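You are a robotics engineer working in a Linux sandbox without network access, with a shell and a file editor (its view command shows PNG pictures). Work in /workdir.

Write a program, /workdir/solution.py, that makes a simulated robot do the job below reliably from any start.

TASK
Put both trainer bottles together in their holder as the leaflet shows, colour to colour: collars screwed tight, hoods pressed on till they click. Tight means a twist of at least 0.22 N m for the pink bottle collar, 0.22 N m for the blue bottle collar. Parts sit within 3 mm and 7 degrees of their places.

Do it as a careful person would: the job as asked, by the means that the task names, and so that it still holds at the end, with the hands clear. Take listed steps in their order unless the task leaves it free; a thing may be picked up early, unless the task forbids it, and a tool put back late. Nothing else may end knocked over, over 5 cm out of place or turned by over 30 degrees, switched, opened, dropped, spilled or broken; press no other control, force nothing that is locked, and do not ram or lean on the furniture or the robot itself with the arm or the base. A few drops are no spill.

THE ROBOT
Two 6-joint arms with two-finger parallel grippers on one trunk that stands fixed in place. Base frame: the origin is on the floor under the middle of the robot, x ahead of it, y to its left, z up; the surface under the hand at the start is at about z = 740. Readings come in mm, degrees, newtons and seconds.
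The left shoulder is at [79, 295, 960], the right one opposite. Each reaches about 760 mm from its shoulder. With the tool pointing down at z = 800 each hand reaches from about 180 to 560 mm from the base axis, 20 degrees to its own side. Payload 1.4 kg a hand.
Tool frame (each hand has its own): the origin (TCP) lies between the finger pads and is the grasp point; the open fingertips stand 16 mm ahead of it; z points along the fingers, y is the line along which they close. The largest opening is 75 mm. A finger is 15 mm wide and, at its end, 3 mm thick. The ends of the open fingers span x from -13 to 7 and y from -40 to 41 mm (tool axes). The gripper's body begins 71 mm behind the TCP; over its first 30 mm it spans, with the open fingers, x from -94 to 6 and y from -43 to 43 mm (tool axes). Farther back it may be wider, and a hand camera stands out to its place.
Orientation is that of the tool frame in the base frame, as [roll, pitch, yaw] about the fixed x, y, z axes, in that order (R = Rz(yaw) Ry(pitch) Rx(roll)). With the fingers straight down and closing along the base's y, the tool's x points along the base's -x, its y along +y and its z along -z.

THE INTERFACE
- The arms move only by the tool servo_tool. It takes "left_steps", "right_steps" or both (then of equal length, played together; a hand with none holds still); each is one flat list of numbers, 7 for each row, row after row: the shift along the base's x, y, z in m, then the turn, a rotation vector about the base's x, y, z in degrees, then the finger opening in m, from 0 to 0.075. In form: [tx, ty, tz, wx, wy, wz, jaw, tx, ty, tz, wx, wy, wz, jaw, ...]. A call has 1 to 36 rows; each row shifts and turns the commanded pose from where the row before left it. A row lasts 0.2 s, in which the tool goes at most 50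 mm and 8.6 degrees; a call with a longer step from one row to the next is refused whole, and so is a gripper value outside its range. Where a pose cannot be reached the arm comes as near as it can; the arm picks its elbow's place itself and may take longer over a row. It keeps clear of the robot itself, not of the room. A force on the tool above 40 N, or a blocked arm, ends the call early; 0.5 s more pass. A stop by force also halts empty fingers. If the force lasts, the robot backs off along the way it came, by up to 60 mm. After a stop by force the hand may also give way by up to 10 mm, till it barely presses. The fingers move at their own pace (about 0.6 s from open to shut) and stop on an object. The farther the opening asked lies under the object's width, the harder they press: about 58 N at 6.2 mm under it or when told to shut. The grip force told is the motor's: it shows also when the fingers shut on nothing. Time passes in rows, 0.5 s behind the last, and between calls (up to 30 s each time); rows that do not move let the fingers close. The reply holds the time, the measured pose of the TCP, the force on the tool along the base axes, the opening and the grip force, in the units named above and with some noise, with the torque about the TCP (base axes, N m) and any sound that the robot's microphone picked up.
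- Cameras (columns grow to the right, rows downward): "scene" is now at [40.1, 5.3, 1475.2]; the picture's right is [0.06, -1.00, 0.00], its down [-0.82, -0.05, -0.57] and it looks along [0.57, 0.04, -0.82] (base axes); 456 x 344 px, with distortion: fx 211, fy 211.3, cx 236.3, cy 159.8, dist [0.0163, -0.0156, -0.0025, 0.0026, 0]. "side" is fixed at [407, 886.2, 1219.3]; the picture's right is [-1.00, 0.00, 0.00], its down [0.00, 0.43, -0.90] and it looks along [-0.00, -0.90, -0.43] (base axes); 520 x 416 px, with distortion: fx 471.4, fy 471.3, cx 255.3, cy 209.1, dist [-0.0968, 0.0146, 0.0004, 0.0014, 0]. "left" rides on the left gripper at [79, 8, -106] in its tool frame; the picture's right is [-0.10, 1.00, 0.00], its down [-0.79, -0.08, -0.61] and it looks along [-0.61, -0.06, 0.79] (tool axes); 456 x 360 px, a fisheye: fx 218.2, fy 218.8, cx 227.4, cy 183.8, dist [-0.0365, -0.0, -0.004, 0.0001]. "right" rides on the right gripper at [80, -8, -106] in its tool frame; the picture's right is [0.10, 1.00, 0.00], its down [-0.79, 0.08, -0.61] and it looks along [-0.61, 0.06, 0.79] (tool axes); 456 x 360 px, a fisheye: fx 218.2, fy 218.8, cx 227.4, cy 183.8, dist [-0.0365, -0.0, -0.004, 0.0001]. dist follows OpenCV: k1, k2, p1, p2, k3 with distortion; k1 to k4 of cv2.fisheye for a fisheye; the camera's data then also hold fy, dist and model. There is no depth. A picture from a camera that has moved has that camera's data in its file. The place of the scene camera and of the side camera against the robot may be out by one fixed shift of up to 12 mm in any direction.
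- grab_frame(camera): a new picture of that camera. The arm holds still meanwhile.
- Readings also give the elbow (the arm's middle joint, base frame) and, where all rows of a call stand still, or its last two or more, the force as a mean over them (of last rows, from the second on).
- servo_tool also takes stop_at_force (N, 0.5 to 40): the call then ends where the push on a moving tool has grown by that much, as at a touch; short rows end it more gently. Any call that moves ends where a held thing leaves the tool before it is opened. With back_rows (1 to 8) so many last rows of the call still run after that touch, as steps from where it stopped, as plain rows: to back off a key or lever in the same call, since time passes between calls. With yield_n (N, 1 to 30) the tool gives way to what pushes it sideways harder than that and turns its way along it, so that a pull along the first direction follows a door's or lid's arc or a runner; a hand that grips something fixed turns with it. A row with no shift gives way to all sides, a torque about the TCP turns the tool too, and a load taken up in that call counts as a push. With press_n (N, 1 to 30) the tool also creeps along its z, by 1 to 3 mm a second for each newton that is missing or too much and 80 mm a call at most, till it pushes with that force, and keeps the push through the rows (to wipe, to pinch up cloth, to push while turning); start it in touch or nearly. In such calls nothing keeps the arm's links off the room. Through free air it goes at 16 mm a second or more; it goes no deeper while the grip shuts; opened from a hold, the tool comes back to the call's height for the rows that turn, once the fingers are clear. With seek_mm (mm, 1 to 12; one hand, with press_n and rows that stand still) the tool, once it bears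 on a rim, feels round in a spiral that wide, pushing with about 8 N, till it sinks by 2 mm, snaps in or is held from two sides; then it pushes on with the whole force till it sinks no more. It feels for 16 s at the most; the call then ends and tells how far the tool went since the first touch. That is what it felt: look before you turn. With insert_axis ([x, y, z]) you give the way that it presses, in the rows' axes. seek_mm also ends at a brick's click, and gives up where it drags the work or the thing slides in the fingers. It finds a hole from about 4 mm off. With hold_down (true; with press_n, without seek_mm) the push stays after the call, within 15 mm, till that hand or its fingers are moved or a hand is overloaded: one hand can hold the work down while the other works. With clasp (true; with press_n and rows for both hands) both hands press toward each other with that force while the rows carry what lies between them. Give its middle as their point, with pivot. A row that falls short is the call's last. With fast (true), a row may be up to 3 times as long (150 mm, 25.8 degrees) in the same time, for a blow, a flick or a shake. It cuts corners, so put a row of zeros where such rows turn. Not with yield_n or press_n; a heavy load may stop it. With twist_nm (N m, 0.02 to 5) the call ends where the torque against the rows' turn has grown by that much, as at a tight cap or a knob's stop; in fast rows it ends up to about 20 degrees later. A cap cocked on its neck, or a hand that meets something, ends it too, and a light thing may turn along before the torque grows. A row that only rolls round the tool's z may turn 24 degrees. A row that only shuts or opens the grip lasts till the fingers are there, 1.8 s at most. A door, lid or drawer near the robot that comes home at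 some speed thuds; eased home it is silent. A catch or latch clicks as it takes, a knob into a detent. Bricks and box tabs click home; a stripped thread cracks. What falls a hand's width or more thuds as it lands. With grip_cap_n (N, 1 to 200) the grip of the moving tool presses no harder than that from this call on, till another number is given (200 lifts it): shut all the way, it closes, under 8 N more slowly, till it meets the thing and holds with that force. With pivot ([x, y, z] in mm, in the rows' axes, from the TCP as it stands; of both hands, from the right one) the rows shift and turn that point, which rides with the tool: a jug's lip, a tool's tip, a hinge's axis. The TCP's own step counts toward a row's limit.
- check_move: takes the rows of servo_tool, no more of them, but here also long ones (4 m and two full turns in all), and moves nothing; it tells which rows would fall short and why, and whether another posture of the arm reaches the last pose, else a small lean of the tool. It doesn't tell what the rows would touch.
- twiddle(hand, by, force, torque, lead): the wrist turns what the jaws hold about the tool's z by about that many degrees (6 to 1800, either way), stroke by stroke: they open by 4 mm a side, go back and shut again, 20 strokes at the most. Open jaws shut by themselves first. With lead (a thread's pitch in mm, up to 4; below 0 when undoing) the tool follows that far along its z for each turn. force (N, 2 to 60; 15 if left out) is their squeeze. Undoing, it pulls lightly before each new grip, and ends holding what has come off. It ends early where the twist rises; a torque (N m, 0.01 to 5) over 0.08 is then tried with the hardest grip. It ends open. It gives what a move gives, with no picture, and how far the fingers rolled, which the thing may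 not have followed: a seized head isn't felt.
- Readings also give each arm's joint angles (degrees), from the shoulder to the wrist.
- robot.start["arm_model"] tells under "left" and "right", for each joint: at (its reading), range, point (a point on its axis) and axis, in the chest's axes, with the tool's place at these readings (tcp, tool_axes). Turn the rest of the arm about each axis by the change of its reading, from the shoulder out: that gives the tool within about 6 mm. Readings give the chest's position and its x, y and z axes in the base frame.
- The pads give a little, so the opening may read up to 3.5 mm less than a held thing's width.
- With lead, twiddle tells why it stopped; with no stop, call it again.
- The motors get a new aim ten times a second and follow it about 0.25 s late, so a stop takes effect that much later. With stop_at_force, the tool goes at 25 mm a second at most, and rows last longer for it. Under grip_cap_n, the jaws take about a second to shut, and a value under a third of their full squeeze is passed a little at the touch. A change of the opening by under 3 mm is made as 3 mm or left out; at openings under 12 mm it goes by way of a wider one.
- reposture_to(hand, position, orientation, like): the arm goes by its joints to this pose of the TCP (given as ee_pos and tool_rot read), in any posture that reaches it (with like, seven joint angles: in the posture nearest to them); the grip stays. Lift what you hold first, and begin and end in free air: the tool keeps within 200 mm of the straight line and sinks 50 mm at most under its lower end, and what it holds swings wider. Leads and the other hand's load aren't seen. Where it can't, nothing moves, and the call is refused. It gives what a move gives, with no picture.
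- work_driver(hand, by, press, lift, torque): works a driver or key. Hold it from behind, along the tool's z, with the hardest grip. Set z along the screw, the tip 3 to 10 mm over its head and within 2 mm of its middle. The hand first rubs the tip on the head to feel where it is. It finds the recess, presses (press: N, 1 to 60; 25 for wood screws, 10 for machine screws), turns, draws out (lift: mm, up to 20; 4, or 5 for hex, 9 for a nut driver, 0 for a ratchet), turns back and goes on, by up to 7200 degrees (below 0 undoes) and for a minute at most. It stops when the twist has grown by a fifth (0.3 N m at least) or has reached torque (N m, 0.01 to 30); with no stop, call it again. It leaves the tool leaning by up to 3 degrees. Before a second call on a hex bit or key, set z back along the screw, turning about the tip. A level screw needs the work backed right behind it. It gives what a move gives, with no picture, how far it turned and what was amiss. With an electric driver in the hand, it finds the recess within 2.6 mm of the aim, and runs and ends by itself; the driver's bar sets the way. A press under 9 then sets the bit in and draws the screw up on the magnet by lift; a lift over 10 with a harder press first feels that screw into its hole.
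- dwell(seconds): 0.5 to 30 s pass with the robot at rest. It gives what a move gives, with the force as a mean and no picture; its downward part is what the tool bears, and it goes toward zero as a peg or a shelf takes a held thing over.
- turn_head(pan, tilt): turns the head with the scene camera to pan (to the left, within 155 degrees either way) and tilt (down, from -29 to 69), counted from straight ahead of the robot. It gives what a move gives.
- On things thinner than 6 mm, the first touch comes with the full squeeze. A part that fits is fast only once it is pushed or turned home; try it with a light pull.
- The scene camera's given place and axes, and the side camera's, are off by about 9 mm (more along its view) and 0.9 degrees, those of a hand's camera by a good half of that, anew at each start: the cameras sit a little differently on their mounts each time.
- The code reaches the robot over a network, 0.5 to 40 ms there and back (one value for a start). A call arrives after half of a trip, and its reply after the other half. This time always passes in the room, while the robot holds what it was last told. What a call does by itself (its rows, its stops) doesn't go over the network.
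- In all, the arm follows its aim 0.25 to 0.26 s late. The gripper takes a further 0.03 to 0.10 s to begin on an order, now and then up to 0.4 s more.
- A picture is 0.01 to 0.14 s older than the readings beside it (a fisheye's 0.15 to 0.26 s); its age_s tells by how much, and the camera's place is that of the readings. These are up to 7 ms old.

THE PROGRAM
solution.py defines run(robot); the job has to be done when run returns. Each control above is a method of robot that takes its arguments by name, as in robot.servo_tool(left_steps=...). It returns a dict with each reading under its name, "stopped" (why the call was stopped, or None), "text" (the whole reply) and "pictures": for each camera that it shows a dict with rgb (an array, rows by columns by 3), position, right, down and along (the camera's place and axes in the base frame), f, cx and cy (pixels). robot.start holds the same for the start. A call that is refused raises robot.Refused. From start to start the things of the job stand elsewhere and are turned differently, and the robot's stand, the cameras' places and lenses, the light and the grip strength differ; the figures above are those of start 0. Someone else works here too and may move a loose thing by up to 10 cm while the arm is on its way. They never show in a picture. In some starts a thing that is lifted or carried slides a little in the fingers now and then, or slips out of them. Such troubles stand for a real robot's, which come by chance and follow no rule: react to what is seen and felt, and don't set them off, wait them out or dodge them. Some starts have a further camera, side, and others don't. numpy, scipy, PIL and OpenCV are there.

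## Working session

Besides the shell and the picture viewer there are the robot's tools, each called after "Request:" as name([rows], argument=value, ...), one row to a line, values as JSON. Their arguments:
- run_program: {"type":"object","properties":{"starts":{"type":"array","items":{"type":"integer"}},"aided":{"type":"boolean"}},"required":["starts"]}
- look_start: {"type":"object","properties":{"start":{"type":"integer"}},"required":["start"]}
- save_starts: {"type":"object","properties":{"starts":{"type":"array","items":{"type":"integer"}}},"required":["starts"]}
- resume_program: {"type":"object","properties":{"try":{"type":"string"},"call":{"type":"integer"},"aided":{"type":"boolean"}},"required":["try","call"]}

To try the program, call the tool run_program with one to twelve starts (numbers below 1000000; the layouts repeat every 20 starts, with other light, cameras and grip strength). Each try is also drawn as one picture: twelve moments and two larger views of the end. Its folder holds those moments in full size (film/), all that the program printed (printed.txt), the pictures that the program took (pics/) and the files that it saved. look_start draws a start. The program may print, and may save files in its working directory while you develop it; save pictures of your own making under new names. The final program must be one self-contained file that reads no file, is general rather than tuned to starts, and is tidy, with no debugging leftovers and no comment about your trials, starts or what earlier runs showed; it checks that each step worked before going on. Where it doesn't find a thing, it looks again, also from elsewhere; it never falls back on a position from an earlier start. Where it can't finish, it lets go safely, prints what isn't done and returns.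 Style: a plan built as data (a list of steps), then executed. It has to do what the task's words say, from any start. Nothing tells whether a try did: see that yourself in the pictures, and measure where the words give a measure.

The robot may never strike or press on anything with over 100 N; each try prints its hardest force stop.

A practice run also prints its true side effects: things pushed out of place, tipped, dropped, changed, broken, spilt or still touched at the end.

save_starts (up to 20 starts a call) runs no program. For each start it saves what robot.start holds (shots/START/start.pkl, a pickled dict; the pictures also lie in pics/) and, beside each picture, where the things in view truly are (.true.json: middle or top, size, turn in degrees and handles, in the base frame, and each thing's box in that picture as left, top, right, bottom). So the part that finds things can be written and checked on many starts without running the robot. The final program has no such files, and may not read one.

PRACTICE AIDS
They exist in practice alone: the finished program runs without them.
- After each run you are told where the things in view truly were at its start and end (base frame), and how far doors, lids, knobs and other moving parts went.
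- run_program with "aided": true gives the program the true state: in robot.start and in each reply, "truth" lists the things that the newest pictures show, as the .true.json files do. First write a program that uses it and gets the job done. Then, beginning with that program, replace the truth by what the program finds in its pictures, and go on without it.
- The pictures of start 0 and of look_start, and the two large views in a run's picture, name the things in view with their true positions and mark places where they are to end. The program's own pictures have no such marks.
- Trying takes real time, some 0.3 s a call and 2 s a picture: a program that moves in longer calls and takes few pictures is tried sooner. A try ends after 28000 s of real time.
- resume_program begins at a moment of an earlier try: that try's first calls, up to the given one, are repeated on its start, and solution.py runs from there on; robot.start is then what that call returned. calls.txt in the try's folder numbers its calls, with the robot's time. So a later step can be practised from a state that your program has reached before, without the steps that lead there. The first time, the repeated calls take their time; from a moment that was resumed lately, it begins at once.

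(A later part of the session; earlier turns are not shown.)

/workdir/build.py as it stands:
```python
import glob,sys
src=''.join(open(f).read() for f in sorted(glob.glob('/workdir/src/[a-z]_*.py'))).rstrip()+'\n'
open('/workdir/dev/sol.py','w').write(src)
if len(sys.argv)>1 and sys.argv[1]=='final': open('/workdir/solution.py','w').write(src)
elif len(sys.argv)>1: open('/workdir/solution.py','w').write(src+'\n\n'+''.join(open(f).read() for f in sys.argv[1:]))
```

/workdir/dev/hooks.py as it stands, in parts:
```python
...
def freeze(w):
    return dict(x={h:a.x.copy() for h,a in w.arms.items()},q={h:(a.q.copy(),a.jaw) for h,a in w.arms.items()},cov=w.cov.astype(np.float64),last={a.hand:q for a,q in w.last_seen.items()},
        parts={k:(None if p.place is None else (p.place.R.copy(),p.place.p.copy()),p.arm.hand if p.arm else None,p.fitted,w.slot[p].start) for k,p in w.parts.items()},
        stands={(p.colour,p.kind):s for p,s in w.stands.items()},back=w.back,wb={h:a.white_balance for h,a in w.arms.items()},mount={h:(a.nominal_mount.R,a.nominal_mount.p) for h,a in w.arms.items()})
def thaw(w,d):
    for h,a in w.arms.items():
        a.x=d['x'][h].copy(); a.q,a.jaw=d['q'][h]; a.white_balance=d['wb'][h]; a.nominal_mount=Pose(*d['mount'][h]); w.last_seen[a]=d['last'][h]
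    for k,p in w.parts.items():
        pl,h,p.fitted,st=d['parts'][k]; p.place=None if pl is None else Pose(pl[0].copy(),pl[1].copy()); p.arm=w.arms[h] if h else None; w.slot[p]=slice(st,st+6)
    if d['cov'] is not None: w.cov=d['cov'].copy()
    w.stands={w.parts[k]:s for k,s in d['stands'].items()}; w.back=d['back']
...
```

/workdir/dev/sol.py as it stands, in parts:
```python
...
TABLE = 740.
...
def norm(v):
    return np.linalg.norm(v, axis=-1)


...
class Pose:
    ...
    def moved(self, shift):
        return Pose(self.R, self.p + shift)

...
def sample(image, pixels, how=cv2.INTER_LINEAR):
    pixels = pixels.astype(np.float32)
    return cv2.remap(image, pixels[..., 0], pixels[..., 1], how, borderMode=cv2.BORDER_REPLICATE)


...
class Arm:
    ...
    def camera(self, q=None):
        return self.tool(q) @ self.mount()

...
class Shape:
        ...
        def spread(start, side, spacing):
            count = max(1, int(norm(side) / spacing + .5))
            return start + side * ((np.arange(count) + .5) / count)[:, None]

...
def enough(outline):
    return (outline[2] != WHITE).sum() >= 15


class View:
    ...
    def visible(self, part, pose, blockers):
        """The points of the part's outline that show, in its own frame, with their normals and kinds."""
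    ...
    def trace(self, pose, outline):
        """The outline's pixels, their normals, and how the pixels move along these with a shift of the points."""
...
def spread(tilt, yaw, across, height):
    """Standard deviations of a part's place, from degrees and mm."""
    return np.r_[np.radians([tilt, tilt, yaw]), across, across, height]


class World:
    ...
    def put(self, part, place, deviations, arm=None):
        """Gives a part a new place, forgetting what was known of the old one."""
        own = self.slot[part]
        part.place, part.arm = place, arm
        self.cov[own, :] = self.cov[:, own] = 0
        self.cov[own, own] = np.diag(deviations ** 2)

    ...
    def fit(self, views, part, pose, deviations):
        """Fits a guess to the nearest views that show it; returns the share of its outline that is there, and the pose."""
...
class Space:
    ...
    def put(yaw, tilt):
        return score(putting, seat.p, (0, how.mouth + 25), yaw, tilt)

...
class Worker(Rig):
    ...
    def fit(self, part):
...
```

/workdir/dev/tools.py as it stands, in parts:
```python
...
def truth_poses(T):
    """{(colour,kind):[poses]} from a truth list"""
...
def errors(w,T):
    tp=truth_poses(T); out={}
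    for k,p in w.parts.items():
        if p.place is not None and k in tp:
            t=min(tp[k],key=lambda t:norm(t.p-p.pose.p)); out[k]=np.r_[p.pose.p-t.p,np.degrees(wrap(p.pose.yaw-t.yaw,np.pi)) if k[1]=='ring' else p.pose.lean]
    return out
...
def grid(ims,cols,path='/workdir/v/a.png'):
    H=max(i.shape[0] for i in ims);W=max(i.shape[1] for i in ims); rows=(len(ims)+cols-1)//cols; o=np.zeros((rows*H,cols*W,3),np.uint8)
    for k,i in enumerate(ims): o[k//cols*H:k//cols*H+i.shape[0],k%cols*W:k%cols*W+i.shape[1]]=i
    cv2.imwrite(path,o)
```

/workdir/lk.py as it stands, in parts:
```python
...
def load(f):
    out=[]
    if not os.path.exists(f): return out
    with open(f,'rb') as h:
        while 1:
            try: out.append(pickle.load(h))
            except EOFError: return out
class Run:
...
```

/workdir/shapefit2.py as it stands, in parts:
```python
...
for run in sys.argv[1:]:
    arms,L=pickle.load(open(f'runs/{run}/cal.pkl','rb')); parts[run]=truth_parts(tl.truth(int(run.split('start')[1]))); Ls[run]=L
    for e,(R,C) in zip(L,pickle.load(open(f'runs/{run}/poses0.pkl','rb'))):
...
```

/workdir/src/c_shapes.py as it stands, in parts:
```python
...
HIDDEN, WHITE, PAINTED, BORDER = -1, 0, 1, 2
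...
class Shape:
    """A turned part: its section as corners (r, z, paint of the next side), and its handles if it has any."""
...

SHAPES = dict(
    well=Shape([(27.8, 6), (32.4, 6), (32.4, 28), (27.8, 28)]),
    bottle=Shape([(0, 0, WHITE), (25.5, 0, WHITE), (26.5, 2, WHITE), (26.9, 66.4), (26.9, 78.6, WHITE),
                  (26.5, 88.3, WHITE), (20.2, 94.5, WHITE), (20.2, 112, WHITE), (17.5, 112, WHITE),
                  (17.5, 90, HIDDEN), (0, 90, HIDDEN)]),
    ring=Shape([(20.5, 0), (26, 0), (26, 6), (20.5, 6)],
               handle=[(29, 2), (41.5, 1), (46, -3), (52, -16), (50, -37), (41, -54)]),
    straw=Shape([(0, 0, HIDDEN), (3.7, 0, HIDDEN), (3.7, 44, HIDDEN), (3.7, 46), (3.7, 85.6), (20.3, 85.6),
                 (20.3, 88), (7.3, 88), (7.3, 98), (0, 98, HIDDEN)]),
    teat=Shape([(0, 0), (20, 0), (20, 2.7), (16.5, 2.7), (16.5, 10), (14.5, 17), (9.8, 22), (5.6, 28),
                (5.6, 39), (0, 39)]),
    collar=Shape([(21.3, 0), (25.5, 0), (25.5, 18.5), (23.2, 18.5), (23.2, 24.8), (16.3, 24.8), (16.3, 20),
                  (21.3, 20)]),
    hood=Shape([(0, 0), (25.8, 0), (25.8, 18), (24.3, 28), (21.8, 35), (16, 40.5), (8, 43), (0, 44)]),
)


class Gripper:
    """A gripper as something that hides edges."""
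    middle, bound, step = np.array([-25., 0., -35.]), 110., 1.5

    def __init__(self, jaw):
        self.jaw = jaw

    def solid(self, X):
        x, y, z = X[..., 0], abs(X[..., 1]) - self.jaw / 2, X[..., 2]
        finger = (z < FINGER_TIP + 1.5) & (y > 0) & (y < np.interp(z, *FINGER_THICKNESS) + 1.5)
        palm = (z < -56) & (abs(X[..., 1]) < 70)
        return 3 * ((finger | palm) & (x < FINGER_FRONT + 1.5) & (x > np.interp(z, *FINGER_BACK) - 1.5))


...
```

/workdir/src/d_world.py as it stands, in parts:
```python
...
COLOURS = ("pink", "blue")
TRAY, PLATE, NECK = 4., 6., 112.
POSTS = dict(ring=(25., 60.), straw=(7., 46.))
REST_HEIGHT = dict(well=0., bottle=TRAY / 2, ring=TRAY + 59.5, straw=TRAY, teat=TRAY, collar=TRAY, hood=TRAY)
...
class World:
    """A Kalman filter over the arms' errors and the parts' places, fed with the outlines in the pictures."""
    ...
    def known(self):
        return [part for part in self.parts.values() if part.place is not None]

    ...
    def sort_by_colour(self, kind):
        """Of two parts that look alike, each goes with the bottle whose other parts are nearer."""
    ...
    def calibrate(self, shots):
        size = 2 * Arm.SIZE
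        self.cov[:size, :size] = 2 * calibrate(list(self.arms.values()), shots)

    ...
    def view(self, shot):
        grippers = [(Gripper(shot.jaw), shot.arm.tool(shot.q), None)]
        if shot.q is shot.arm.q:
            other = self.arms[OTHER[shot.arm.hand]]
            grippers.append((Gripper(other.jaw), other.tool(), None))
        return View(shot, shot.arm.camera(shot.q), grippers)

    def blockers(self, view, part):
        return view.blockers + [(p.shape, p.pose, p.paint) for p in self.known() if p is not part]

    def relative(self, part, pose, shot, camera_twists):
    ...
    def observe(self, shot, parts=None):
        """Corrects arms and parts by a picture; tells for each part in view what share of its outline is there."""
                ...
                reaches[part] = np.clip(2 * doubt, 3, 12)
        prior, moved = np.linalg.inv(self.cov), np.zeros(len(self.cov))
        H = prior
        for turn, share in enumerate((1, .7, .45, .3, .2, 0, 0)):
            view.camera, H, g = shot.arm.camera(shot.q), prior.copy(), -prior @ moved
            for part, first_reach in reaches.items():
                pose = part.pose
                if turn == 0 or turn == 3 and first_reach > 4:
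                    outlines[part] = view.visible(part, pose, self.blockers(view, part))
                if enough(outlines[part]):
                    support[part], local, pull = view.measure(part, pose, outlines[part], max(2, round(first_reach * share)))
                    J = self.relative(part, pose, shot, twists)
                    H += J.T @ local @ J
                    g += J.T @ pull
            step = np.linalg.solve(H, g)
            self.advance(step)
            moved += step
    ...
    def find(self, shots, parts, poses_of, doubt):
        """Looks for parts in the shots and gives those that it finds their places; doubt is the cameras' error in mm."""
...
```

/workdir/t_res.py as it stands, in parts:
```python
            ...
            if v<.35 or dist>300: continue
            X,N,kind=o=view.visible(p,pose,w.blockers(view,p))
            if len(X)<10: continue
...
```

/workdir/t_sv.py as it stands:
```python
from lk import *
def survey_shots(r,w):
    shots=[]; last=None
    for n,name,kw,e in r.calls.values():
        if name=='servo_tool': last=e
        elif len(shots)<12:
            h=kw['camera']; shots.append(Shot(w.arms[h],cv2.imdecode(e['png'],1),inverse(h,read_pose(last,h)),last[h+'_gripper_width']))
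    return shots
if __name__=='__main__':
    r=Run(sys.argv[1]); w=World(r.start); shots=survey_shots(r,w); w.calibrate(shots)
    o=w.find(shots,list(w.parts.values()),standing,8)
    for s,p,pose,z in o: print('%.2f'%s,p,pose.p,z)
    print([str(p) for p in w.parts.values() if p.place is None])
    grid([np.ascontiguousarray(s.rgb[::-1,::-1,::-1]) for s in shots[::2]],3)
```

Request:
run_program(starts=[20,23,25,26,27,28,31,32,33,36,37,38], aided=true)

```text
start 20: the program ran to its end; ended at 16 s after 18 calls; force stops 0; side effects: none; picture: runs/007_start20/film.png
truly, at the start (base frame, mm): twin bottle holder middle [481.0, 69.0, 754.0], turned -82.0 degrees; pink trainer bottle middle [599.0, 171.0, 796.0], turned 59.0 degrees; pink handle ring middle [561.0, 400.0, 777.0], turned -89.0 degrees; vent straw middle [480.0, 441.0, 793.0], turned -89.0 degrees; wide teat middle [500.0, 325.0, 764.0], turned -89.0 degrees; blue trainer bottle middle [556.0, -162.0, 800.0], turned -85.0 degrees; blue handle ring middle [553.0, -283.0, 777.0], turned -85.0 degrees; vent straw middle [477.0, -332.0, 793.0], turned -85.0 degrees; wide teat middle [484.0, -215.0, 764.0], turned -85.0 degrees; pink bottle collar middle [441.0, 274.0, 756.0], turned -89.0 degrees; pink teat hood middle [437.0, 377.0, 766.0], turned -89.0 degrees; blue bottle collar middle [421.0, -170.0, 756.0], turned -85.0 degrees; blue teat hood middle [427.0, -273.0, 766.0], turned -85.0 degrees; white bottle tray middle [507.0, 353.0, 773.0], turned -89.0 degrees; cream bottle tray middle [495.0, -243.0, 773.0], turned -85.0 degrees
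truly, at the end (base frame, mm): twin bottle holder middle [481.0, 69.0, 754.0], turned -82.0 degrees; pink trainer bottle middle [599.0, 171.0, 796.0], turned 59.0 degrees; pink handle ring middle [561.0, 400.0, 777.0], turned -89.0 degrees; vent straw middle [480.0, 441.0, 793.0], turned -89.0 degrees; wide teat middle [500.0, 325.0, 764.0], turned -89.0 degrees; blue trainer bottle middle [556.0, -162.0, 800.0], turned -85.0 degrees; blue handle ring middle [553.0, -283.0, 777.0], turned -85.0 degrees; vent straw middle [477.0, -332.0, 793.0], turned -85.0 degrees; wide teat middle [484.0, -215.0, 764.0], turned -85.0 degrees; pink bottle collar middle [441.0, 274.0, 756.0], turned -89.0 degrees; pink teat hood middle [437.0, 377.0, 766.0], turned -89.0 degrees; blue bottle collar middle [421.0, -170.0, 756.0], turned -85.0 degrees; blue teat hood middle [427.0, -273.0, 766.0], turned -85.0 degrees; cream bottle tray middle [495.0, -243.0, 773.0], turned -85.0 degrees; white bottle tray middle [507.0, 353.0, 773.0], turned -89.0 degrees

start 23: the program ran to its end; ended at 17 s after 18 calls; force stops 0; side effects: none; picture: runs/007_start23/film.png
truly, at the start (base frame, mm): twin bottle holder middle [414.0, 59.0, 754.0], turned -30.0 degrees; pink trainer bottle middle [509.0, 237.0, 800.0], turned -88.0 degrees; pink handle ring middle [491.0, 356.0, 777.0], turned -88.0 degrees; vent straw middle [409.0, 396.0, 793.0], turned -88.0 degrees; wide teat middle [431.0, 281.0, 764.0], turned -88.0 degrees; blue trainer bottle middle [575.0, -99.0, 796.0], turned 50.0 degrees; blue handle ring middle [520.0, -327.0, 777.0], turned -91.0 degrees; vent straw middle [440.0, -369.0, 793.0], turned -91.0 degrees; wide teat middle [458.0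, -253.0, 764.0], turned -91.0 degrees; pink bottle collar middle [373.0, 228.0, 756.0], turned -88.0 degrees; pink teat hood middle [367.0, 331.0, 766.0], turned -88.0 degrees; blue bottle collar middle [399.0, -203.0, 756.0], turned -91.0 degrees; blue teat hood middle [395.0, -306.0, 766.0], turned -91.0 degrees; white bottle tray middle [438.0, 309.0, 773.0], turned -88.0 degrees; cream bottle tray middle [466.0, -281.0, 773.0], turned -91.0 degrees; trainer bottle leaflet middle [727.0, -1.0, 873.0], turned -90.0 degrees
truly, at the end (base frame, mm): twin bottle holder middle [414.0, 59.0, 754.0], turned -30.0 degrees; pink trainer bottle middle [509.0, 237.0, 800.0], turned -88.0 degrees; pink handle ring middle [491.0, 356.0, 777.0], turned -88.0 degrees; vent straw middle [409.0, 396.0, 793.0], turned -88.0 degrees; wide teat middle [431.0, 281.0, 764.0], turned -88.0 degrees; blue trainer bottle middle [575.0, -99.0, 796.0], turned 50.0 degrees; blue handle ring middle [520.0, -327.0, 777.0], turned -91.0 degrees; vent straw middle [440.0, -369.0, 793.0], turned -91.0 degrees; wide teat middle [458.0, -253.0, 764.0], turned -91.0 degrees; pink bottle collar middle [373.0, 228.0, 756.0], turned -88.0 degrees; pink teat hood middle [367.0, 331.0, 766.0], turned -88.0 degrees; blue bottle collar middle [399.0, -203.0, 756.0], turned -91.0 degrees; blue teat hood middle [395.0, -306.0, 766.0], turned -91.0 degrees; white bottle tray middle [438.0, 309.0, 773.0], turned -88.0 degrees; cream bottle tray middle [466.0, -281.0, 773.0], turned -91.0 degrees

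start 25: the program ran to its end; ended at 16 s after 18 calls; force stops 0; side effects: none; picture: runs/007_start25/film.png
truly, at the start (base frame, mm): twin bottle holder middle [485.0, -96.0, 754.0], turned -64.0 degrees; pink trainer bottle middle [557.0, 105.0, 800.0], turned -91.0 degrees; pink handle ring middle [547.0, 225.0, 777.0], turned -91.0 degrees; vent straw middle [468.0, 270.0, 793.0], turned -91.0 degrees; wide teat middle [482.0, 154.0, 764.0], turned -91.0 degrees; blue trainer bottle middle [558.0, -295.0, 800.0], turned -90.0 degrees; blue handle ring middle [545.0, -415.0, 777.0], turned -90.0 degrees; vent straw middle [465.0, -458.0, 793.0], turned -90.0 degrees; wide teat middle [482.0, -342.0, 764.0], turned -90.0 degrees; pink bottle collar middle [421.0, 105.0, 756.0], turned -91.0 degrees; pink teat hood middle [422.0, 208.0, 766.0], turned -91.0 degrees; blue bottle collar middle [422.0, -292.0, 756.0], turned -90.0 degrees; blue teat hood middle [420.0, -395.0, 766.0], turned -90.0 degrees; cream bottle tray middle [490.0, -370.0, 773.0], turned -90.0 degrees; white bottle tray middle [491.0, 182.0, 773.0], turned -91.0 degrees
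truly, at the end (base frame, mm): twin bottle holder middle [485.0, -96.0, 754.0], turned -64.0 degrees; pink trainer bottle middle [557.0, 105.0, 800.0], turned -91.0 degrees; pink handle ring middle [547.0, 225.0, 777.0], turned -91.0 degrees; vent straw middle [468.0, 270.0, 793.0], turned -91.0 degrees; wide teat middle [482.0, 154.0, 764.0], turned -91.0 degrees; blue trainer bottle middle [558.0, -295.0, 800.0], turned -90.0 degrees; blue handle ring middle [545.0, -415.0, 777.0], turned -90.0 degrees; vent straw middle [465.0, -458.0, 793.0], turned -90.0 degrees; wide teat middle [482.0, -342.0, 764.0], turned -90.0 degrees; pink bottle collar middle [421.0, 105.0, 756.0], turned -91.0 degrees; pink teat hood middle [422.0, 208.0, 766.0], turned -91.0 degrees; blue bottle collar middle [422.0, -292.0, 756.0], turned -90.0 degrees; blue teat hood middle [420.0, -395.0, 766.0], turned -90.0 degrees; white bottle tray middle [491.0, 182.0, 773.0], turned -91.0 degrees; cream bottle tray middle [490.0, -370.0, 773.0], turned -90.0 degrees

start 26: the program ran to its end; ended at 16 s after 18 calls; force stops 0; side effects: none; picture: runs/007_start26/film.png
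truly, at the start (base frame, mm): twin bottle holder middle [431.0, 52.0, 754.0], turned -174.0 degrees; pink trainer bottle middle [502.0, 166.0, 796.0], turned -120.0 degrees; pink handle ring middle [507.0, 360.0, 777.0], turned -96.0 degrees; vent straw middle [432.0, 411.0, 793.0], turned -96.0 degrees; wide teat middle [437.0, 294.0, 764.0], turned -96.0 degrees; blue trainer bottle middle [570.0, -49.0, 796.0], turned 9.0 degrees; blue handle ring middle [511.0, -276.0, 777.0], turned -83.0 degrees; vent straw middle [437.0, -328.0, 793.0], turned -83.0 degrees; wide teat middle [440.0, -211.0, 764.0], turned -83.0 degrees; pink bottle collar middle [373.0, 250.0, 756.0], turned -96.0 degrees; pink teat hood middle [381.0, 352.0, 766.0], turned -96.0 degrees; blue bottle collar middle [374.0, -169.0, 756.0], turned -83.0 degrees; blue teat hood middle [385.0, -271.0, 766.0], turned -83.0 degrees; white bottle tray middle [448.0, 321.0, 773.0], turned -96.0 degrees; cream bottle tray middle [451.0, -238.0, 773.0], turned -83.0 degrees; trainer bottle leaflet middle [718.0, 103.0, 873.0], turned -90.0 degrees
truly, at the end (base frame, mm): twin bottle holder middle [431.0, 52.0, 754.0], turned -174.0 degrees; pink trainer bottle middle [502.0, 166.0, 796.0], turned -120.0 degrees; pink handle ring middle [507.0, 360.0, 777.0], turned -96.0 degrees; vent straw middle [432.0, 411.0, 793.0], turned -96.0 degrees; wide teat middle [437.0, 294.0, 764.0], turned -96.0 degrees; blue trainer bottle middle [570.0, -49.0, 796.0], turned 9.0 degrees; blue handle ring middle [511.0, -276.0, 777.0], turned -83.0 degrees; vent straw middle [437.0, -328.0, 793.0], turned -83.0 degrees; wide teat middle [440.0, -211.0, 764.0], turned -83.0 degrees; pink bottle collar middle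 [373.0, 250.0, 756.0], turned -96.0 degrees; pink teat hood middle [381.0, 352.0, 766.0], turned -96.0 degrees; blue bottle collar middle [374.0, -169.0, 756.0], turned -83.0 degrees; blue teat hood middle [385.0, -271.0, 766.0], turned -83.0 degrees; cream bottle tray middle [451.0, -238.0, 773.0], turned -83.0 degrees; white bottle tray middle [448.0, 321.0, 773.0], turned -96.0 degrees; trainer bottle leaflet middle [718.0, 103.0, 873.0], turned -90.0 degrees

start 27: the program ran to its end; ended at 17 s after 18 calls; force stops 0; side effects: none; picture: runs/007_start27/film.png
truly, at the start (base frame, mm): twin bottle holder middle [320.0, 25.0, 754.0], turned 151.0 degrees; pink trainer bottle middle [513.0, 332.0, 796.0], turned 28.0 degrees; pink handle ring middle [395.0, 385.0, 777.0], turned -90.0 degrees; vent straw middle [315.0, 428.0, 793.0], turned -90.0 degrees; wide teat middle [332.0, 312.0, 764.0], turned -90.0 degrees; blue trainer bottle middle [418.0, -175.0, 800.0], turned -176.0 degrees; blue handle ring middle [403.0, -281.0, 777.0], turned -84.0 degrees; vent straw middle [328.0, -332.0, 793.0], turned -84.0 degrees; wide teat middle [333.0, -215.0, 764.0], turned -84.0 degrees; pink bottle collar middle [272.0, 262.0, 756.0], turned -90.0 degrees; pink teat hood middle [270.0, 365.0, 766.0], turned -90.0 degrees; blue bottle collar middle [269.0, -171.0, 756.0], turned -84.0 degrees; blue teat hood middle [277.0, -274.0, 766.0], turned -84.0 degrees; cream bottle tray middle [344.0, -242.0, 773.0], turned -84.0 degrees; white bottle tray middle [340.0, 340.0, 773.0], turned -90.0 degrees; trainer bottle leaflet middle [611.0, 37.0, 873.0], turned -98.0 degrees
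truly, at the end (base frame, mm): twin bottle holder middle [320.0, 25.0, 754.0], turned 151.0 degrees; pink trainer bottle middle [513.0, 332.0, 796.0], turned 28.0 degrees; pink handle ring middle [395.0, 385.0, 777.0], turned -90.0 degrees; vent straw middle [315.0, 428.0, 793.0], turned -90.0 degrees; wide teat middle [332.0, 312.0, 764.0], turned -90.0 degrees; blue trainer bottle middle [418.0, -175.0, 800.0], turned -176.0 degrees; blue handle ring middle [403.0, -281.0, 777.0], turned -84.0 degrees; vent straw middle [328.0, -332.0, 793.0], turned -84.0 degrees; wide teat middle [333.0, -215.0, 764.0], turned -84.0 degrees; pink bottle collar middle [272.0, 262.0, 756.0], turned -90.0 degrees; pink teat hood middle [270.0, 365.0, 766.0], turned -90.0 degrees; blue bottle collar middle [269.0, -171.0, 756.0], turned -84.0 degrees; blue teat hood middle [277.0, -274.0, 766.0], turned -84.0 degrees; cream bottle tray middle [344.0, -242.0, 773.0], turned -84.0 degrees; white bottle tray middle [340.0, 340.0, 773.0], turned -90.0 degrees; trainer bottle leaflet middle [611.0, 37.0, 873.0], turned -98.0 degrees

start 28: the program ran to its end; ended at 17 s after 18 calls; force stops 0; side effects: none; picture: runs/007_start28/film.png
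truly, at the start (base frame, mm): twin bottle holder middle [449.0, -36.0, 754.0], turned 158.0 degrees; pink trainer bottle middle [499.0, 177.0, 800.0], turned -103.0 degrees; pink handle ring middle [512.0, 297.0, 777.0], turned -103.0 degrees; vent straw middle [444.0, 356.0, 793.0], turned -103.0 degrees; wide teat middle [435.0, 239.0, 764.0], turned -103.0 degrees; blue trainer bottle middle [516.0, -228.0, 800.0], turned -91.0 degrees; blue handle ring middle [501.0, -348.0, 777.0], turned -91.0 degrees; vent straw middle [421.0, -391.0, 793.0], turned -91.0 degrees; wide teat middle [439.0, -275.0, 764.0], turned -91.0 degrees; pink bottle collar middle [366.0, 203.0, 756.0], turned -103.0 degrees; pink teat hood middle [386.0, 304.0, 766.0], turned -103.0 degrees; blue bottle collar middle [380.0, -224.0, 756.0], turned -91.0 degrees; blue teat hood middle [377.0, -327.0, 766.0], turned -91.0 degrees; cream bottle tray middle [447.0, -303.0, 773.0], turned -91.0 degrees; white bottle tray middle [449.0, 265.0, 773.0], turned -103.0 degrees; trainer bottle leaflet middle [720.0, -19.0, 873.0], turned -85.0 degrees
truly, at the end (base frame, mm): twin bottle holder middle [449.0, -36.0, 754.0], turned 158.0 degrees; pink trainer bottle middle [499.0, 177.0, 800.0], turned -103.0 degrees; pink handle ring middle [512.0, 297.0, 777.0], turned -103.0 degrees; vent straw middle [444.0, 356.0, 793.0], turned -103.0 degrees; wide teat middle [435.0, 239.0, 764.0], turned -103.0 degrees; blue trainer bottle middle [516.0, -228.0, 800.0], turned -91.0 degrees; blue handle ring middle [501.0, -348.0, 777.0], turned -91.0 degrees; vent straw middle [421.0, -391.0, 793.0], turned -91.0 degrees; wide teat middle [439.0, -275.0, 764.0], turned -91.0 degrees; pink bottle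 collar middle [366.0, 203.0, 756.0], turned -103.0 degrees; pink teat hood middle [386.0, 304.0, 766.0], turned -103.0 degrees; blue bottle collar middle [380.0, -224.0, 756.0], turned -91.0 degrees; blue teat hood middle [377.0, -327.0, 766.0], turned -91.0 degrees; white bottle tray middle [449.0, 265.0, 773.0], turned -103.0 degrees; cream bottle tray middle [447.0, -303.0, 773.0], turned -91.0 degrees; trainer bottle leaflet middle [720.0, -19.0, 873.0], turned -85.0 degrees

start 31: the program ran to its end; ended at 17 s after 18 calls; force stops 0; side effects: none; picture: runs/007_start31/film.png
truly, at the start (base frame, mm): twin bottle holder middle [387.0, -67.0, 754.0], turned 42.0 degrees; pink trainer bottle middle [517.0, 113.0, 796.0], turned 165.0 degrees; pink handle ring middle [454.0, 305.0, 777.0], turned -89.0 degrees; vent straw middle [373.0, 346.0, 793.0], turned -89.0 degrees; wide teat middle [393.0, 231.0, 764.0], turned -89.0 degrees; blue trainer bottle middle [529.0, -233.0, 796.0], turned 167.0 degrees; blue handle ring middle [445.0, -365.0, 777.0], turned -90.0 degrees; vent straw middle [365.0, -408.0, 793.0], turned -90.0 degrees; wide teat middle [382.0, -292.0, 764.0], turned -90.0 degrees; pink bottle collar middle [334.0, 179.0, 756.0], turned -89.0 degrees; pink teat hood middle [330.0, 282.0, 766.0], turned -89.0 degrees; blue bottle collar middle [322.0, -242.0, 756.0], turned -90.0 degrees; blue teat hood middle [320.0, -345.0, 766.0], turned -90.0 degrees; cream bottle tray middle [390.0, -320.0, 773.0], turned -90.0 degrees; white bottle tray middle [400.0, 259.0, 773.0], turned -89.0 degrees; trainer bottle leaflet middle [681.0, -28.0, 873.0], turned -89.0 degrees
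truly, at the end (base frame, mm): twin bottle holder middle [387.0, -67.0, 754.0], turned 42.0 degrees; pink trainer bottle middle [517.0, 113.0, 796.0], turned 165.0 degrees; pink handle ring middle [454.0, 305.0, 777.0], turned -89.0 degrees; vent straw middle [373.0, 346.0, 793.0], turned -89.0 degrees; wide teat middle [393.0, 231.0, 764.0], turned -89.0 degrees; blue trainer bottle middle [529.0, -233.0, 796.0], turned 167.0 degrees; blue handle ring middle [445.0, -365.0, 777.0], turned -90.0 degrees; vent straw middle [365.0, -408.0, 793.0], turned -90.0 degrees; wide teat middle [382.0, -292.0, 764.0], turned -90.0 degrees; pink bottle collar middle [334.0, 179.0, 756.0], turned -89.0 degrees; pink teat hood middle [330.0, 282.0, 766.0], turned -89.0 degrees; blue bottle collar middle [322.0, -242.0, 756.0], turned -90.0 degrees; blue teat hood middle [320.0, -345.0, 766.0], turned -90.0 degrees; white bottle tray middle [400.0, 259.0, 773.0], turned -89.0 degrees; cream bottle tray middle [390.0, -320.0, 773.0], turned -90.0 degrees; trainer bottle leaflet middle [681.0, -28.0, 873.0], turned -89.0 degrees

start 32: the program ran to its end; ended at 17 s after 18 calls; force stops 0; side effects: none; picture: runs/007_start32/film.png
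truly, at the start (base frame, mm): twin bottle holder middle [451.0, 78.0, 754.0], turned 160.0 degrees; pink trainer bottle middle [523.0, 277.0, 800.0], turned -96.0 degrees; pink handle ring middle [523.0, 398.0, 777.0], turned -96.0 degrees; vent straw middle [448.0, 450.0, 793.0], turned -96.0 degrees; wide teat middle [453.0, 332.0, 764.0], turned -96.0 degrees; blue trainer bottle middle [510.0, -65.0, 796.0], turned -137.0 degrees; blue handle ring middle [496.0, -297.0, 777.0], turned -99.0 degrees; vent straw middle [410.0, -327.0, 793.0], turned -99.0 degrees; wide teat middle [445.0, -215.0, 764.0], turned -99.0 degrees; pink bottle collar middle [388.0, 289.0, 756.0], turned -96.0 degrees; pink teat hood middle [397.0, 392.0, 766.0], turned -96.0 degrees; blue bottle collar middle [394.0, -156.0, 756.0], turned -99.0 degrees; blue teat hood middle [375.0, -257.0, 766.0], turned -99.0 degrees; cream bottle tray middle [449.0, -244.0, 773.0], turned -99.0 degrees; white bottle tray middle [464.0, 359.0, 773.0], turned -96.0 degrees; trainer bottle leaflet middle [725.0, 59.0, 873.0], turned -88.0 degrees
truly, at the end (base frame, mm): twin bottle holder middle [451.0, 78.0, 754.0], turned 160.0 degrees; pink trainer bottle middle [523.0, 277.0, 800.0], turned -96.0 degrees; pink handle ring middle [523.0, 398.0, 777.0], turned -96.0 degrees; vent straw middle [448.0, 450.0, 793.0], turned -96.0 degrees; wide teat middle [453.0, 332.0, 764.0], turned -96.0 degrees; blue trainer bottle middle [510.0, -65.0, 796.0], turned -137.0 degrees; blue handle ring middle [496.0, -297.0, 777.0], turned -99.0 degrees; vent straw middle [410.0, -327.0, 793.0], turned -99.0 degrees; wide teat middle [445.0, -215.0, 764.0], turned -99.0 degrees; pink bottle collar middle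 [388.0, 289.0, 756.0], turned -96.0 degrees; pink teat hood middle [397.0, 392.0, 766.0], turned -96.0 degrees; blue bottle collar middle [394.0, -156.0, 756.0], turned -99.0 degrees; blue teat hood middle [375.0, -257.0, 766.0], turned -99.0 degrees; cream bottle tray middle [449.0, -244.0, 773.0], turned -99.0 degrees; white bottle tray middle [464.0, 359.0, 773.0], turned -96.0 degrees; trainer bottle leaflet middle [725.0, 59.0, 873.0], turned -88.0 degrees

start 33: the program ran to its end; ended at 17 s after 18 calls; force stops 0; side effects: none; picture: runs/007_start33/film.png
truly, at the start (base frame, mm): twin bottle holder middle [350.0, 109.0, 754.0], turned 169.0 degrees; pink trainer bottle middle [427.0, 229.0, 796.0], turned 8.0 degrees; pink handle ring middle [406.0, 470.0, 777.0], turned -83.0 degrees; vent straw middle [321.0, 504.0, 793.0], turned -83.0 degrees; wide teat middle [351.0, 391.0, 764.0], turned -83.0 degrees; blue trainer bottle middle [481.0, -3.0, 796.0], turned 179.0 degrees; blue handle ring middle [391.0, -216.0, 777.0], turned -91.0 degrees; vent straw middle [311.0, -258.0, 793.0], turned -91.0 degrees; wide teat middle [329.0, -142.0, 764.0], turned -91.0 degrees; pink bottle collar middle [297.0, 334.0, 756.0], turned -83.0 degrees; pink teat hood middle [284.0, 436.0, 766.0], turned -83.0 degrees; blue bottle collar middle [270.0, -91.0, 756.0], turned -91.0 degrees; blue teat hood middle [267.0, -194.0, 766.0], turned -91.0 degrees; cream bottle tray middle [337.0, -170.0, 773.0], turned -91.0 degrees; white bottle tray middle [356.0, 419.0, 773.0], turned -83.0 degrees; trainer bottle leaflet middle [626.0, 111.0, 873.0], turned -91.0 degrees
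truly, at the end (base frame, mm): twin bottle holder middle [350.0, 109.0, 754.0], turned 169.0 degrees; pink trainer bottle middle [427.0, 229.0, 796.0], turned 8.0 degrees; pink handle ring middle [406.0, 470.0, 777.0], turned -83.0 degrees; vent straw middle [321.0, 504.0, 793.0], turned -83.0 degrees; wide teat middle [351.0, 391.0, 764.0], turned -83.0 degrees; blue trainer bottle middle [481.0, -3.0, 796.0], turned 179.0 degrees; blue handle ring middle [391.0, -216.0, 777.0], turned -91.0 degrees; vent straw middle [311.0, -258.0, 793.0], turned -91.0 degrees; wide teat middle [329.0, -142.0, 764.0], turned -91.0 degrees; pink bottle collar middle [297.0, 334.0, 756.0], turned -83.0 degrees; pink teat hood middle [284.0, 436.0, 766.0], turned -83.0 degrees; blue bottle collar middle [270.0, -91.0, 756.0], turned -91.0 degrees; blue teat hood middle [267.0, -194.0, 766.0], turned -91.0 degrees; cream bottle tray middle [337.0, -170.0, 773.0], turned -91.0 degrees; trainer bottle leaflet middle [626.0, 111.0, 873.0], turned -91.0 degrees; white bottle tray middle [356.0, 419.0, 773.0], turned -83.0 degrees

start 36: the program ran to its end; ended at 16 s after 18 calls; force stops 0; side effects: none; picture: runs/007_start36/film.png
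truly, at the start (base frame, mm): twin bottle holder middle [484.0, 64.0, 754.0], turned 3.0 degrees; pink trainer bottle middle [583.0, 177.0, 796.0], turned 29.0 degrees; pink handle ring middle [545.0, 385.0, 777.0], turned -90.0 degrees; vent straw middle [465.0, 428.0, 793.0], turned -90.0 degrees; wide teat middle [482.0, 312.0, 764.0], turned -90.0 degrees; blue trainer bottle middle [558.0, -145.0, 800.0], turned -90.0 degrees; blue handle ring middle [545.0, -265.0, 777.0], turned -90.0 degrees; vent straw middle [465.0, -308.0, 793.0], turned -90.0 degrees; wide teat middle [482.0, -192.0, 764.0], turned -90.0 degrees; pink bottle collar middle [422.0, 262.0, 756.0], turned -90.0 degrees; pink teat hood middle [420.0, 365.0, 766.0], turned -90.0 degrees; blue bottle collar middle [422.0, -142.0, 756.0], turned -90.0 degrees; blue teat hood middle [420.0, -245.0, 766.0], turned -90.0 degrees; white bottle tray middle [490.0, 340.0, 773.0], turned -90.0 degrees; cream bottle tray middle [490.0, -220.0, 773.0], turned -90.0 degrees
truly, at the end (base frame, mm): twin bottle holder middle [484.0, 64.0, 754.0], turned 3.0 degrees; pink trainer bottle middle [583.0, 177.0, 796.0], turned 29.0 degrees; pink handle ring middle [545.0, 385.0, 777.0], turned -90.0 degrees; vent straw middle [465.0, 428.0, 793.0], turned -90.0 degrees; wide teat middle [482.0, 312.0, 764.0], turned -90.0 degrees; blue trainer bottle middle [558.0, -145.0, 800.0], turned -90.0 degrees; blue handle ring middle [545.0, -265.0, 777.0], turned -90.0 degrees; vent straw middle [465.0, -308.0, 793.0], turned -90.0 degrees; wide teat middle [482.0, -192.0, 764.0], turned -90.0 degrees; pink bottle collar middle [422.0, 262.0, 756.0], turned -90.0 degrees; pink teat hood middle [420.0, 365.0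, 766.0], turned -90.0 degrees; blue bottle collar middle [422.0, -142.0, 756.0], turned -90.0 degrees; blue teat hood middle [420.0, -245.0, 766.0], turned -90.0 degrees; cream bottle tray middle [490.0, -220.0, 773.0], turned -90.0 degrees; white bottle tray middle [490.0, 340.0, 773.0], turned -90.0 degrees

start 37: the program ran to its end; ended at 17 s after 18 calls; force stops 0; side effects: none; picture: runs/007_start37/film.png
truly, at the start (base frame, mm): twin bottle holder middle [327.0, -21.0, 754.0], turned -41.0 degrees; pink trainer bottle middle [420.0, 218.0, 800.0], turned -86.0 degrees; pink handle ring middle [398.0, 337.0, 777.0], turned -86.0 degrees; vent straw middle [315.0, 374.0, 793.0], turned -86.0 degrees; wide teat middle [341.0, 259.0, 764.0], turned -86.0 degrees; blue trainer bottle middle [421.0, -213.0, 800.0], turned -90.0 degrees; blue handle ring middle [408.0, -333.0, 777.0], turned -90.0 degrees; vent straw middle [329.0, -377.0, 793.0], turned -90.0 degrees; wide teat middle [345.0, -260.0, 764.0], turned -90.0 degrees; pink bottle collar middle [285.0, 205.0, 756.0], turned -86.0 degrees; pink teat hood middle [275.0, 307.0, 766.0], turned -86.0 degrees; blue bottle collar middle [285.0, -211.0, 756.0], turned -90.0 degrees; blue teat hood middle [283.0, -314.0, 766.0], turned -90.0 degrees; cream bottle tray middle [353.0, -288.0, 773.0], turned -90.0 degrees; white bottle tray middle [346.0, 288.0, 773.0], turned -86.0 degrees; trainer bottle leaflet middle [629.0, -10.0, 873.0], turned -79.0 degrees
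truly, at the end (base frame, mm): twin bottle holder middle [327.0, -21.0, 754.0], turned -41.0 degrees; pink trainer bottle middle [420.0, 218.0, 800.0], turned -86.0 degrees; pink handle ring middle [398.0, 337.0, 777.0], turned -86.0 degrees; vent straw middle [315.0, 374.0, 793.0], turned -86.0 degrees; wide teat middle [341.0, 259.0, 764.0], turned -86.0 degrees; blue trainer bottle middle [421.0, -213.0, 800.0], turned -90.0 degrees; blue handle ring middle [408.0, -333.0, 777.0], turned -90.0 degrees; vent straw middle [329.0, -377.0, 793.0], turned -90.0 degrees; wide teat middle [345.0, -260.0, 764.0], turned -90.0 degrees; pink bottle collar middle [285.0, 205.0, 756.0], turned -86.0 degrees; pink teat hood middle [275.0, 307.0, 766.0], turned -86.0 degrees; blue bottle collar middle [285.0, -211.0, 756.0], turned -90.0 degrees; blue teat hood middle [283.0, -314.0, 766.0], turned -90.0 degrees; white bottle tray middle [346.0, 288.0, 773.0], turned -86.0 degrees; cream bottle tray middle [353.0, -288.0, 773.0], turned -90.0 degrees; trainer bottle leaflet middle [629.0, -10.0, 873.0], turned -79.0 degrees

start 38: the program ran to its end; ended at 16 s after 18 calls; force stops 0; side effects: none; picture: runs/007_start38/film.png
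truly, at the start (base frame, mm): twin bottle holder middle [479.0, -63.0, 754.0], turned 97.0 degrees; pink trainer bottle middle [552.0, 166.0, 800.0], turned -94.0 degrees; pink handle ring middle [547.0, 286.0, 777.0], turned -94.0 degrees; vent straw middle [470.0, 334.0, 793.0], turned -94.0 degrees; wide teat middle [479.0, 218.0, 764.0], turned -94.0 degrees; blue trainer bottle middle [608.0, -152.0, 796.0], turned -59.0 degrees; blue handle ring middle [566.0, -376.0, 777.0], turned -88.0 degrees; vent straw middle [488.0, -422.0, 793.0], turned -88.0 degrees; wide teat middle [500.0, -306.0, 764.0], turned -88.0 degrees; pink bottle collar middle [416.0, 172.0, 756.0], turned -94.0 degrees; pink teat hood middle [421.0, 275.0, 766.0], turned -94.0 degrees; blue bottle collar middle [438.0, -258.0, 756.0], turned -88.0 degrees; blue teat hood middle [440.0, -361.0, 766.0], turned -88.0 degrees; white bottle tray middle [489.0, 245.0, 773.0], turned -94.0 degrees; cream bottle tray middle [509.0, -333.0, 773.0], turned -88.0 degrees
truly, at the end (base frame, mm): twin bottle holder middle [479.0, -63.0, 754.0], turned 97.0 degrees; pink trainer bottle middle [552.0, 166.0, 800.0], turned -94.0 degrees; pink handle ring middle [547.0, 286.0, 777.0], turned -94.0 degrees; vent straw middle [470.0, 334.0, 793.0], turned -94.0 degrees; wide teat middle [479.0, 218.0, 764.0], turned -94.0 degrees; blue trainer bottle middle [608.0, -152.0, 796.0], turned -59.0 degrees; blue handle ring middle [566.0, -376.0, 777.0], turned -88.0 degrees; vent straw middle [488.0, -422.0, 793.0], turned -88.0 degrees; wide teat middle [500.0, -306.0, 764.0], turned -88.0 degrees; pink bottle collar middle [416.0, 172.0, 756.0], turned -94.0 degrees; pink teat hood middle [421.0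, 275.0, 766.0], turned -94.0 degrees; blue bottle collar middle [438.0, -258.0, 756.0], turned -88.0 degrees; blue teat hood middle [440.0, -361.0, 766.0], turned -88.0 degrees; white bottle tray middle [489.0, 245.0, 773.0], turned -94.0 degrees; cream bottle tray middle [509.0, -333.0, 773.0], turned -88.0 degrees
```

```bash
cd /workdir && python3 - <<'E'
import re
s=open('src/c_shapes.py').read()
a=s.index('SHAPES = dict('); b=s.index('class Gripper')
s=s[:a]+'''SHAPES = dict(
    well=Shape([(28.1, 8), (32.6, 6.6), (32, 27.6), (28.2, 27.6)]),
    bottle=Shape([(0, 0, WHITE), (25, 0, WHITE), (26.5, 2, WHITE), (26.8, 66.4), (26.8, 78.6, WHITE),
                  (25.8, 88.2, WHITE), (20.2, 94, WHITE), (20.2, 112, WHITE), (17.5, 112, WHITE),
                  (17.5, 90, HIDDEN), (0, 90, HIDDEN)]),
    ring=Shape([(20.5, 0), (26.1, -.3), (26.1, 6.1), (20.3, 6.1)],
               handle=[(29, 2), (41.5, 1), (46, -3), (52, -16), (50, -37), (41, -54)]),
    straw=Shape([(0, 0, HIDDEN), (3.7, 0, HIDDEN), (3.7, 44, HIDDEN), (3.7, 46), (3.7, 85.6), (20.2, 85.6),
                 (20.2, 88), (7.3, 88), (7.3, 98), (0, 98, HIDDEN)]),
    teat=Shape([(0, 0), (20, 0), (20, 2.7), (16.5, 2.7), (16.5, 10), (14.5, 17), (9.8, 22), (5.6, 28),
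                (5.6, 39), (0, 39)]),
    collar=Shape([(21.3, 0), (25.5, 0), (25.9, 18.7), (23.2, 18.7), (23.3, 24.8), (16.3, 24.8), (16.3, 20),
                  (21.3, 20)]),
    hood=Shape([(0, 0), (25.8, 0), (25.3, 18), (23.8, 28), (21.8, 35), (16, 40.5), (8, 43), (0, 44)]),
)
DISC = Shape([(0, -3), (20, -3), (20, .5), (0, .5)])


'''+s[b:]
open('src/c_shapes.py','w').write(s)
s=open('src/d_world.py').read()
s=s.replace("TRAY, PLATE, NECK = 4., 6., 112.","TRAY, PLATE, NECK = 4., 8., 112.")
s=s.replace("""        return view.blockers + [(p.shape, p.pose, p.paint) for p in self.known() if p is not part]
""","""        disc = [(DISC, Pose(np.eye(3), np.r_[pose.p[:2], TABLE + REST_HEIGHT["ring"]]), None)]
        return (view.blockers + [(p.shape, p.pose, p.paint) for p in self.known() if p is not part]
                + disc * (part.kind == "ring" and not part.arm and not part.fitted))
""").replace("def blockers(self, view, part):","def blockers(self, view, part, pose):").replace("self.blockers(view, part)","self.blockers(view, part, pose)")
open('src/d_world.py','w').write(s)
E
sed -i 's/w.blockers(view,p)/w.blockers(view,p,pose)/' dev/tools.py t_res.py; python3 build.py
cat > t_sv2.py <<'E'
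from t_sv import *
import glob
def prep(d):
    r=Run(d); w=World(r.start); shots=survey_shots(r,w); f=d+'/cal.pkl'
    if os.path.exists(f): thaw(w,pickle.load(open(f,'rb')))
    else: w.calibrate(shots); pickle.dump(freeze(w),open(f,'wb'))
    T={}
    for c in list(r.calls.values())[:18]:
        for t in c[3].get('truth',[]): T[t['name'],round(t['centre'][1]/50)]=t
    return w,shots,list(T.values())
RUNS=sorted(glob.glob('/workdir/runs/00[67]_*'))
def one(d):
    w,shots,T=prep(d); t=time.time(); o=w.find(shots,list(w.parts.values()),standing,8); t=time.time()-t
    sup={}
    for s in shots:
        for p,v in w.observe(s).items(): sup.setdefault(p,[]).append(v)
    for k in ('straw','teat'): w.sort_by_colour(k)
    e=errors(w,T); m=np.median([v[:3] for v in e.values()],0)
    tp=truth_poses(T); good=lambda p,pose:min(norm((pose.p-m-q.p)[:2]) for q in tp[p.colour,p.kind])<15
    best={}
    for s,p,pose,z in o:
        if good(p,pose): key=(p.kind,p.paint,round(pose.p[1]/150) if p.kind in('straw','teat') else 0); best[key]=max(best.get(key,0),s)
    bad=max([(s,str(p)) for s,p,pose,z in o if not good(p,pose) and all(norm((pose.p-m-q.p)[:2])>25 for Q in tp.values() for q in Q)]+[(0,'')])
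    return f"{d[-11:]} t{t:.0f} miss {[str(p) for p in w.parts.values() if p.place is None]} wrong {[k for k,v in e.items() if norm(v[:2]-m[:2])>7]} gauge {m} weakest {[(k[1],k[0],round(v,2)) for k,v in sorted(best.items(),key=lambda kv:kv[1])[:3]]} ghost {bad[0]:.2f} {bad[1]}".replace('np.float64','')
if __name__=='__main__':
    from multiprocessing import Pool
    for x in Pool(2).imap(one,RUNS): print(x)
E
time python3 t_sv2.py
```

```text
/006_start1 t3 miss [] wrong [] gauge [-4.6 -8.1 -0. ] weakest [('pink', 'well', (0.73)), ('blue', 'well', (0.74)), ('blue', 'bottle', (0.77))] ghost 0.22 blue well
006_start10 t3 miss [] wrong [] gauge [-18.2   1.9   0.1] weakest [('pink', 'bottle', (0.66)), ('blue', 'bottle', (0.76)), ('pink', 'collar', (0.79))] ghost 0.16 pink bottle
006_start15 t4 miss [] wrong [] gauge [-9.1  5.3  0.2] weakest [('pink', 'collar', (0.72)), ('blue', 'bottle', (0.73)), ('pink', 'bottle', (0.74))] ghost 0.38 pink collar
/006_start2 t10 miss ['pink well', 'pink bottle', 'blue teat'] wrong [] gauge [-13.8  -2.4  -0.1] weakest [('pink', 'bottle', (0.53)), ('yellow', 'teat', (0.54)), ('pink', 'well', (0.54))] ghost 0.24 pink bottle
/006_start4 t3 miss [] wrong [] gauge [-8.2 -0.3 -0.1] weakest [('pink', 'bottle', (0.65)), ('yellow', 'teat', (0.75)), ('blue', 'bottle', (0.76))] ghost 0.32 pink bottle
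007_start20 t3 miss [] wrong [] gauge [-8.6 -0.5  0.1] weakest [('blue', 'bottle', (0.76)), ('pink', 'well', (0.78)), ('blue', 'well', (0.78))] ghost 0.21 blue well
007_start23 t3 miss [] wrong [] gauge [-17.2   3.3  -0.1] weakest [('green', 'straw', (0.66)), ('pink', 'bottle', (0.72)), ('yellow', 'teat', (0.73))] ghost 0.35 blue hood
007_start25 t2 miss [] wrong [] gauge [-4.2  1.7 -0.1] weakest [('pink', 'bottle', (0.76)), ('blue', 'bottle', (0.8)), ('pink', 'collar', (0.8))] ghost 0.23 blue well
007_start26 t4 miss [] wrong [] gauge [ 6.3 -4.7  0.2] weakest [('blue', 'well', (0.62)), ('blue', 'bottle', (0.78)), ('pink', 'bottle', (0.79))] ghost 0.23 blue well
007_start27 t3 miss [] wrong [] gauge [-5.8  0.8 -0. ] weakest [('pink', 'bottle', (0.72)), ('green', 'straw', (0.79)), ('blue', 'bottle', (0.79))] ghost 0.22 blue bottle
007_start28 t3 miss [] wrong [] gauge [ 2.4 -1.9 -0. ] weakest [('blue', 'bottle', (0.75)), ('pink', 'bottle', (0.8)), ('pink', 'collar', (0.84))] ghost 0.16 pink well
007_start31 t3 miss [] wrong [] gauge [-15.4  -4.3   0.1] weakest [('pink', 'bottle', (0.75)), ('blue', 'bottle', (0.78)), ('green', 'straw', (0.82))] ghost 0.19 pink well
007_start32 t3 miss [] wrong [('pink', 'straw')] gauge [-7.2 -6.1  0.1] weakest [('pink', 'bottle', (0.76)), ('blue', 'bottle', (0.78)), ('blue', 'hood', (0.85))] ghost 0.23 pink well
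007_start33 t2 miss [] wrong [] gauge [ 5.9 -2.6  0.1] weakest [('pink', 'bottle', (0.72)), ('blue', 'well', (0.77)), ('blue', 'bottle', (0.78))] ghost 0.13 blue bottle
007_start36 t3 miss [] wrong [('blue', 'ring'), ('blue', 'straw'), ('blue', 'hood')] gauge [ 3.1 -5.9  0. ] weakest [('pink', 'well', (0.68)), ('blue', 'well', (0.74)), ('blue', 'bottle', (0.76))] ghost 0.29 pink well
007_start37 t4 miss [] wrong [] gauge [-11.2  -2.   -0.2] weakest [('pink', 'bottle', (0.7)), ('blue', 'bottle', (0.73)), ('green', 'straw', (0.78))] ghost 0.18 pink bottle
007_start38 t5 miss [] wrong [] gauge [-5.   2.   0.1] weakest [('pink', 'collar', (0.65)), ('yellow', 'teat', (0.66)), ('pink', 'bottle', (0.69))] ghost 0.27 pink collar
real	1m3.070s
user	2m2.306s
sys	0m0.281s
```

```bash
cd /workdir && cat > t_col.py <<'E'
from t_sv2 import *
import collections
def one(d):
    w,shots,T=prep(d); w.find(shots,list(w.parts.values()),standing,8)
    e=errors(w,T); m=np.median([v[:3] for v in e.values()],0); tp=truth_poses(T)
    for k,p in w.parts.items():
        if p.place is None:
            c=[q for q in tp[k] if all(norm(q.p+m-o.pose.p)>20 for o in w.known())][0]; w.put(p,c.moved(m),spread(1,8,5,.7))
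    for s in shots+shots: w.observe(s)
    out=collections.defaultdict(list)
    for s in shots:
        v=w.view(s)
        for p in w.known():
            pose=p.pose
            if norm(pose.p-v.camera.p)>420: continue
            o=v.visible(p,pose,w.blockers(v,p,pose))
            if not enough(o): continue
            U,n,_=(x[o[2]!=WHITE] for x in v.trace(pose,o))
            out[p.paint].append(np.c_[sample(v.image,(U-1.5*n)[None])[0],sample(v.image,(U+2.3*n)[None])[0]])
    pickle.dump(freeze(w),open(d+'/fit.pkl','wb'))
    return {k:np.concatenate(v) for k,v in out.items()}
if __name__=='__main__':
    from multiprocessing import Pool
    R=Pool(2).map(one,RUNS); pickle.dump(R,open('v/col.pkl','wb'))
E
python3 t_col.py; cat > t_col2.py <<'E'
import pickle,numpy as np,cv2,sys
sys.path.insert(0,'dev'); from tools import *
R=pickle.load(open('v/col.pkl','rb')); ims=[]
F=dict(pink=(lambda c:c[:,0]-c[:,1],lambda c:c[:,1]-c[:,2]),blue=(lambda c:c[:,2]-c[:,0],lambda c:c[:,1]-(c[:,0]+c[:,2])/2),green=(lambda c:c[:,1]-np.maximum(c[:,0],c[:,2]),lambda c:c[:,0]-c[:,2]),yellow=(lambda c:np.minimum(c[:,0],c[:,1])-c[:,2],lambda c:c[:,0]-c[:,1]))
for k,(f,g) in F.items():
    A=np.concatenate([r[k] for r in R])
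    for mode in (0,1):
        im=np.zeros((380,400,3),np.float32)
        for ch,c in ((1,A[:,:3]),(2,A[:,3:])):
            x=c.sum(1)/2 if mode==0 else 130+g(c)*3; y=310-f(c)*3
            H=np.histogram2d(y,x,(380,400),((0,380),(0,400)))[0]; im[...,ch]=np.log1p(cv2.GaussianBlur(H,(0,0),1)*6)*85
        im=np.clip(im,0,255).astype(np.uint8)
        for y in range(10,380,60): im[y,::4]=160
        for x in (range(0,400,50) if mode==0 else range(10,400,60)): im[::4,x]=160
        im[310]=255
        if mode: im[:,130]=255
        cv2.putText(im,k,(5,20),0,.6,(255,255,255)); ims.append(im)
grid(ims[::2]+ims[1::2],4)
E
python3 t_col2.py
```

```text
(no output)
```

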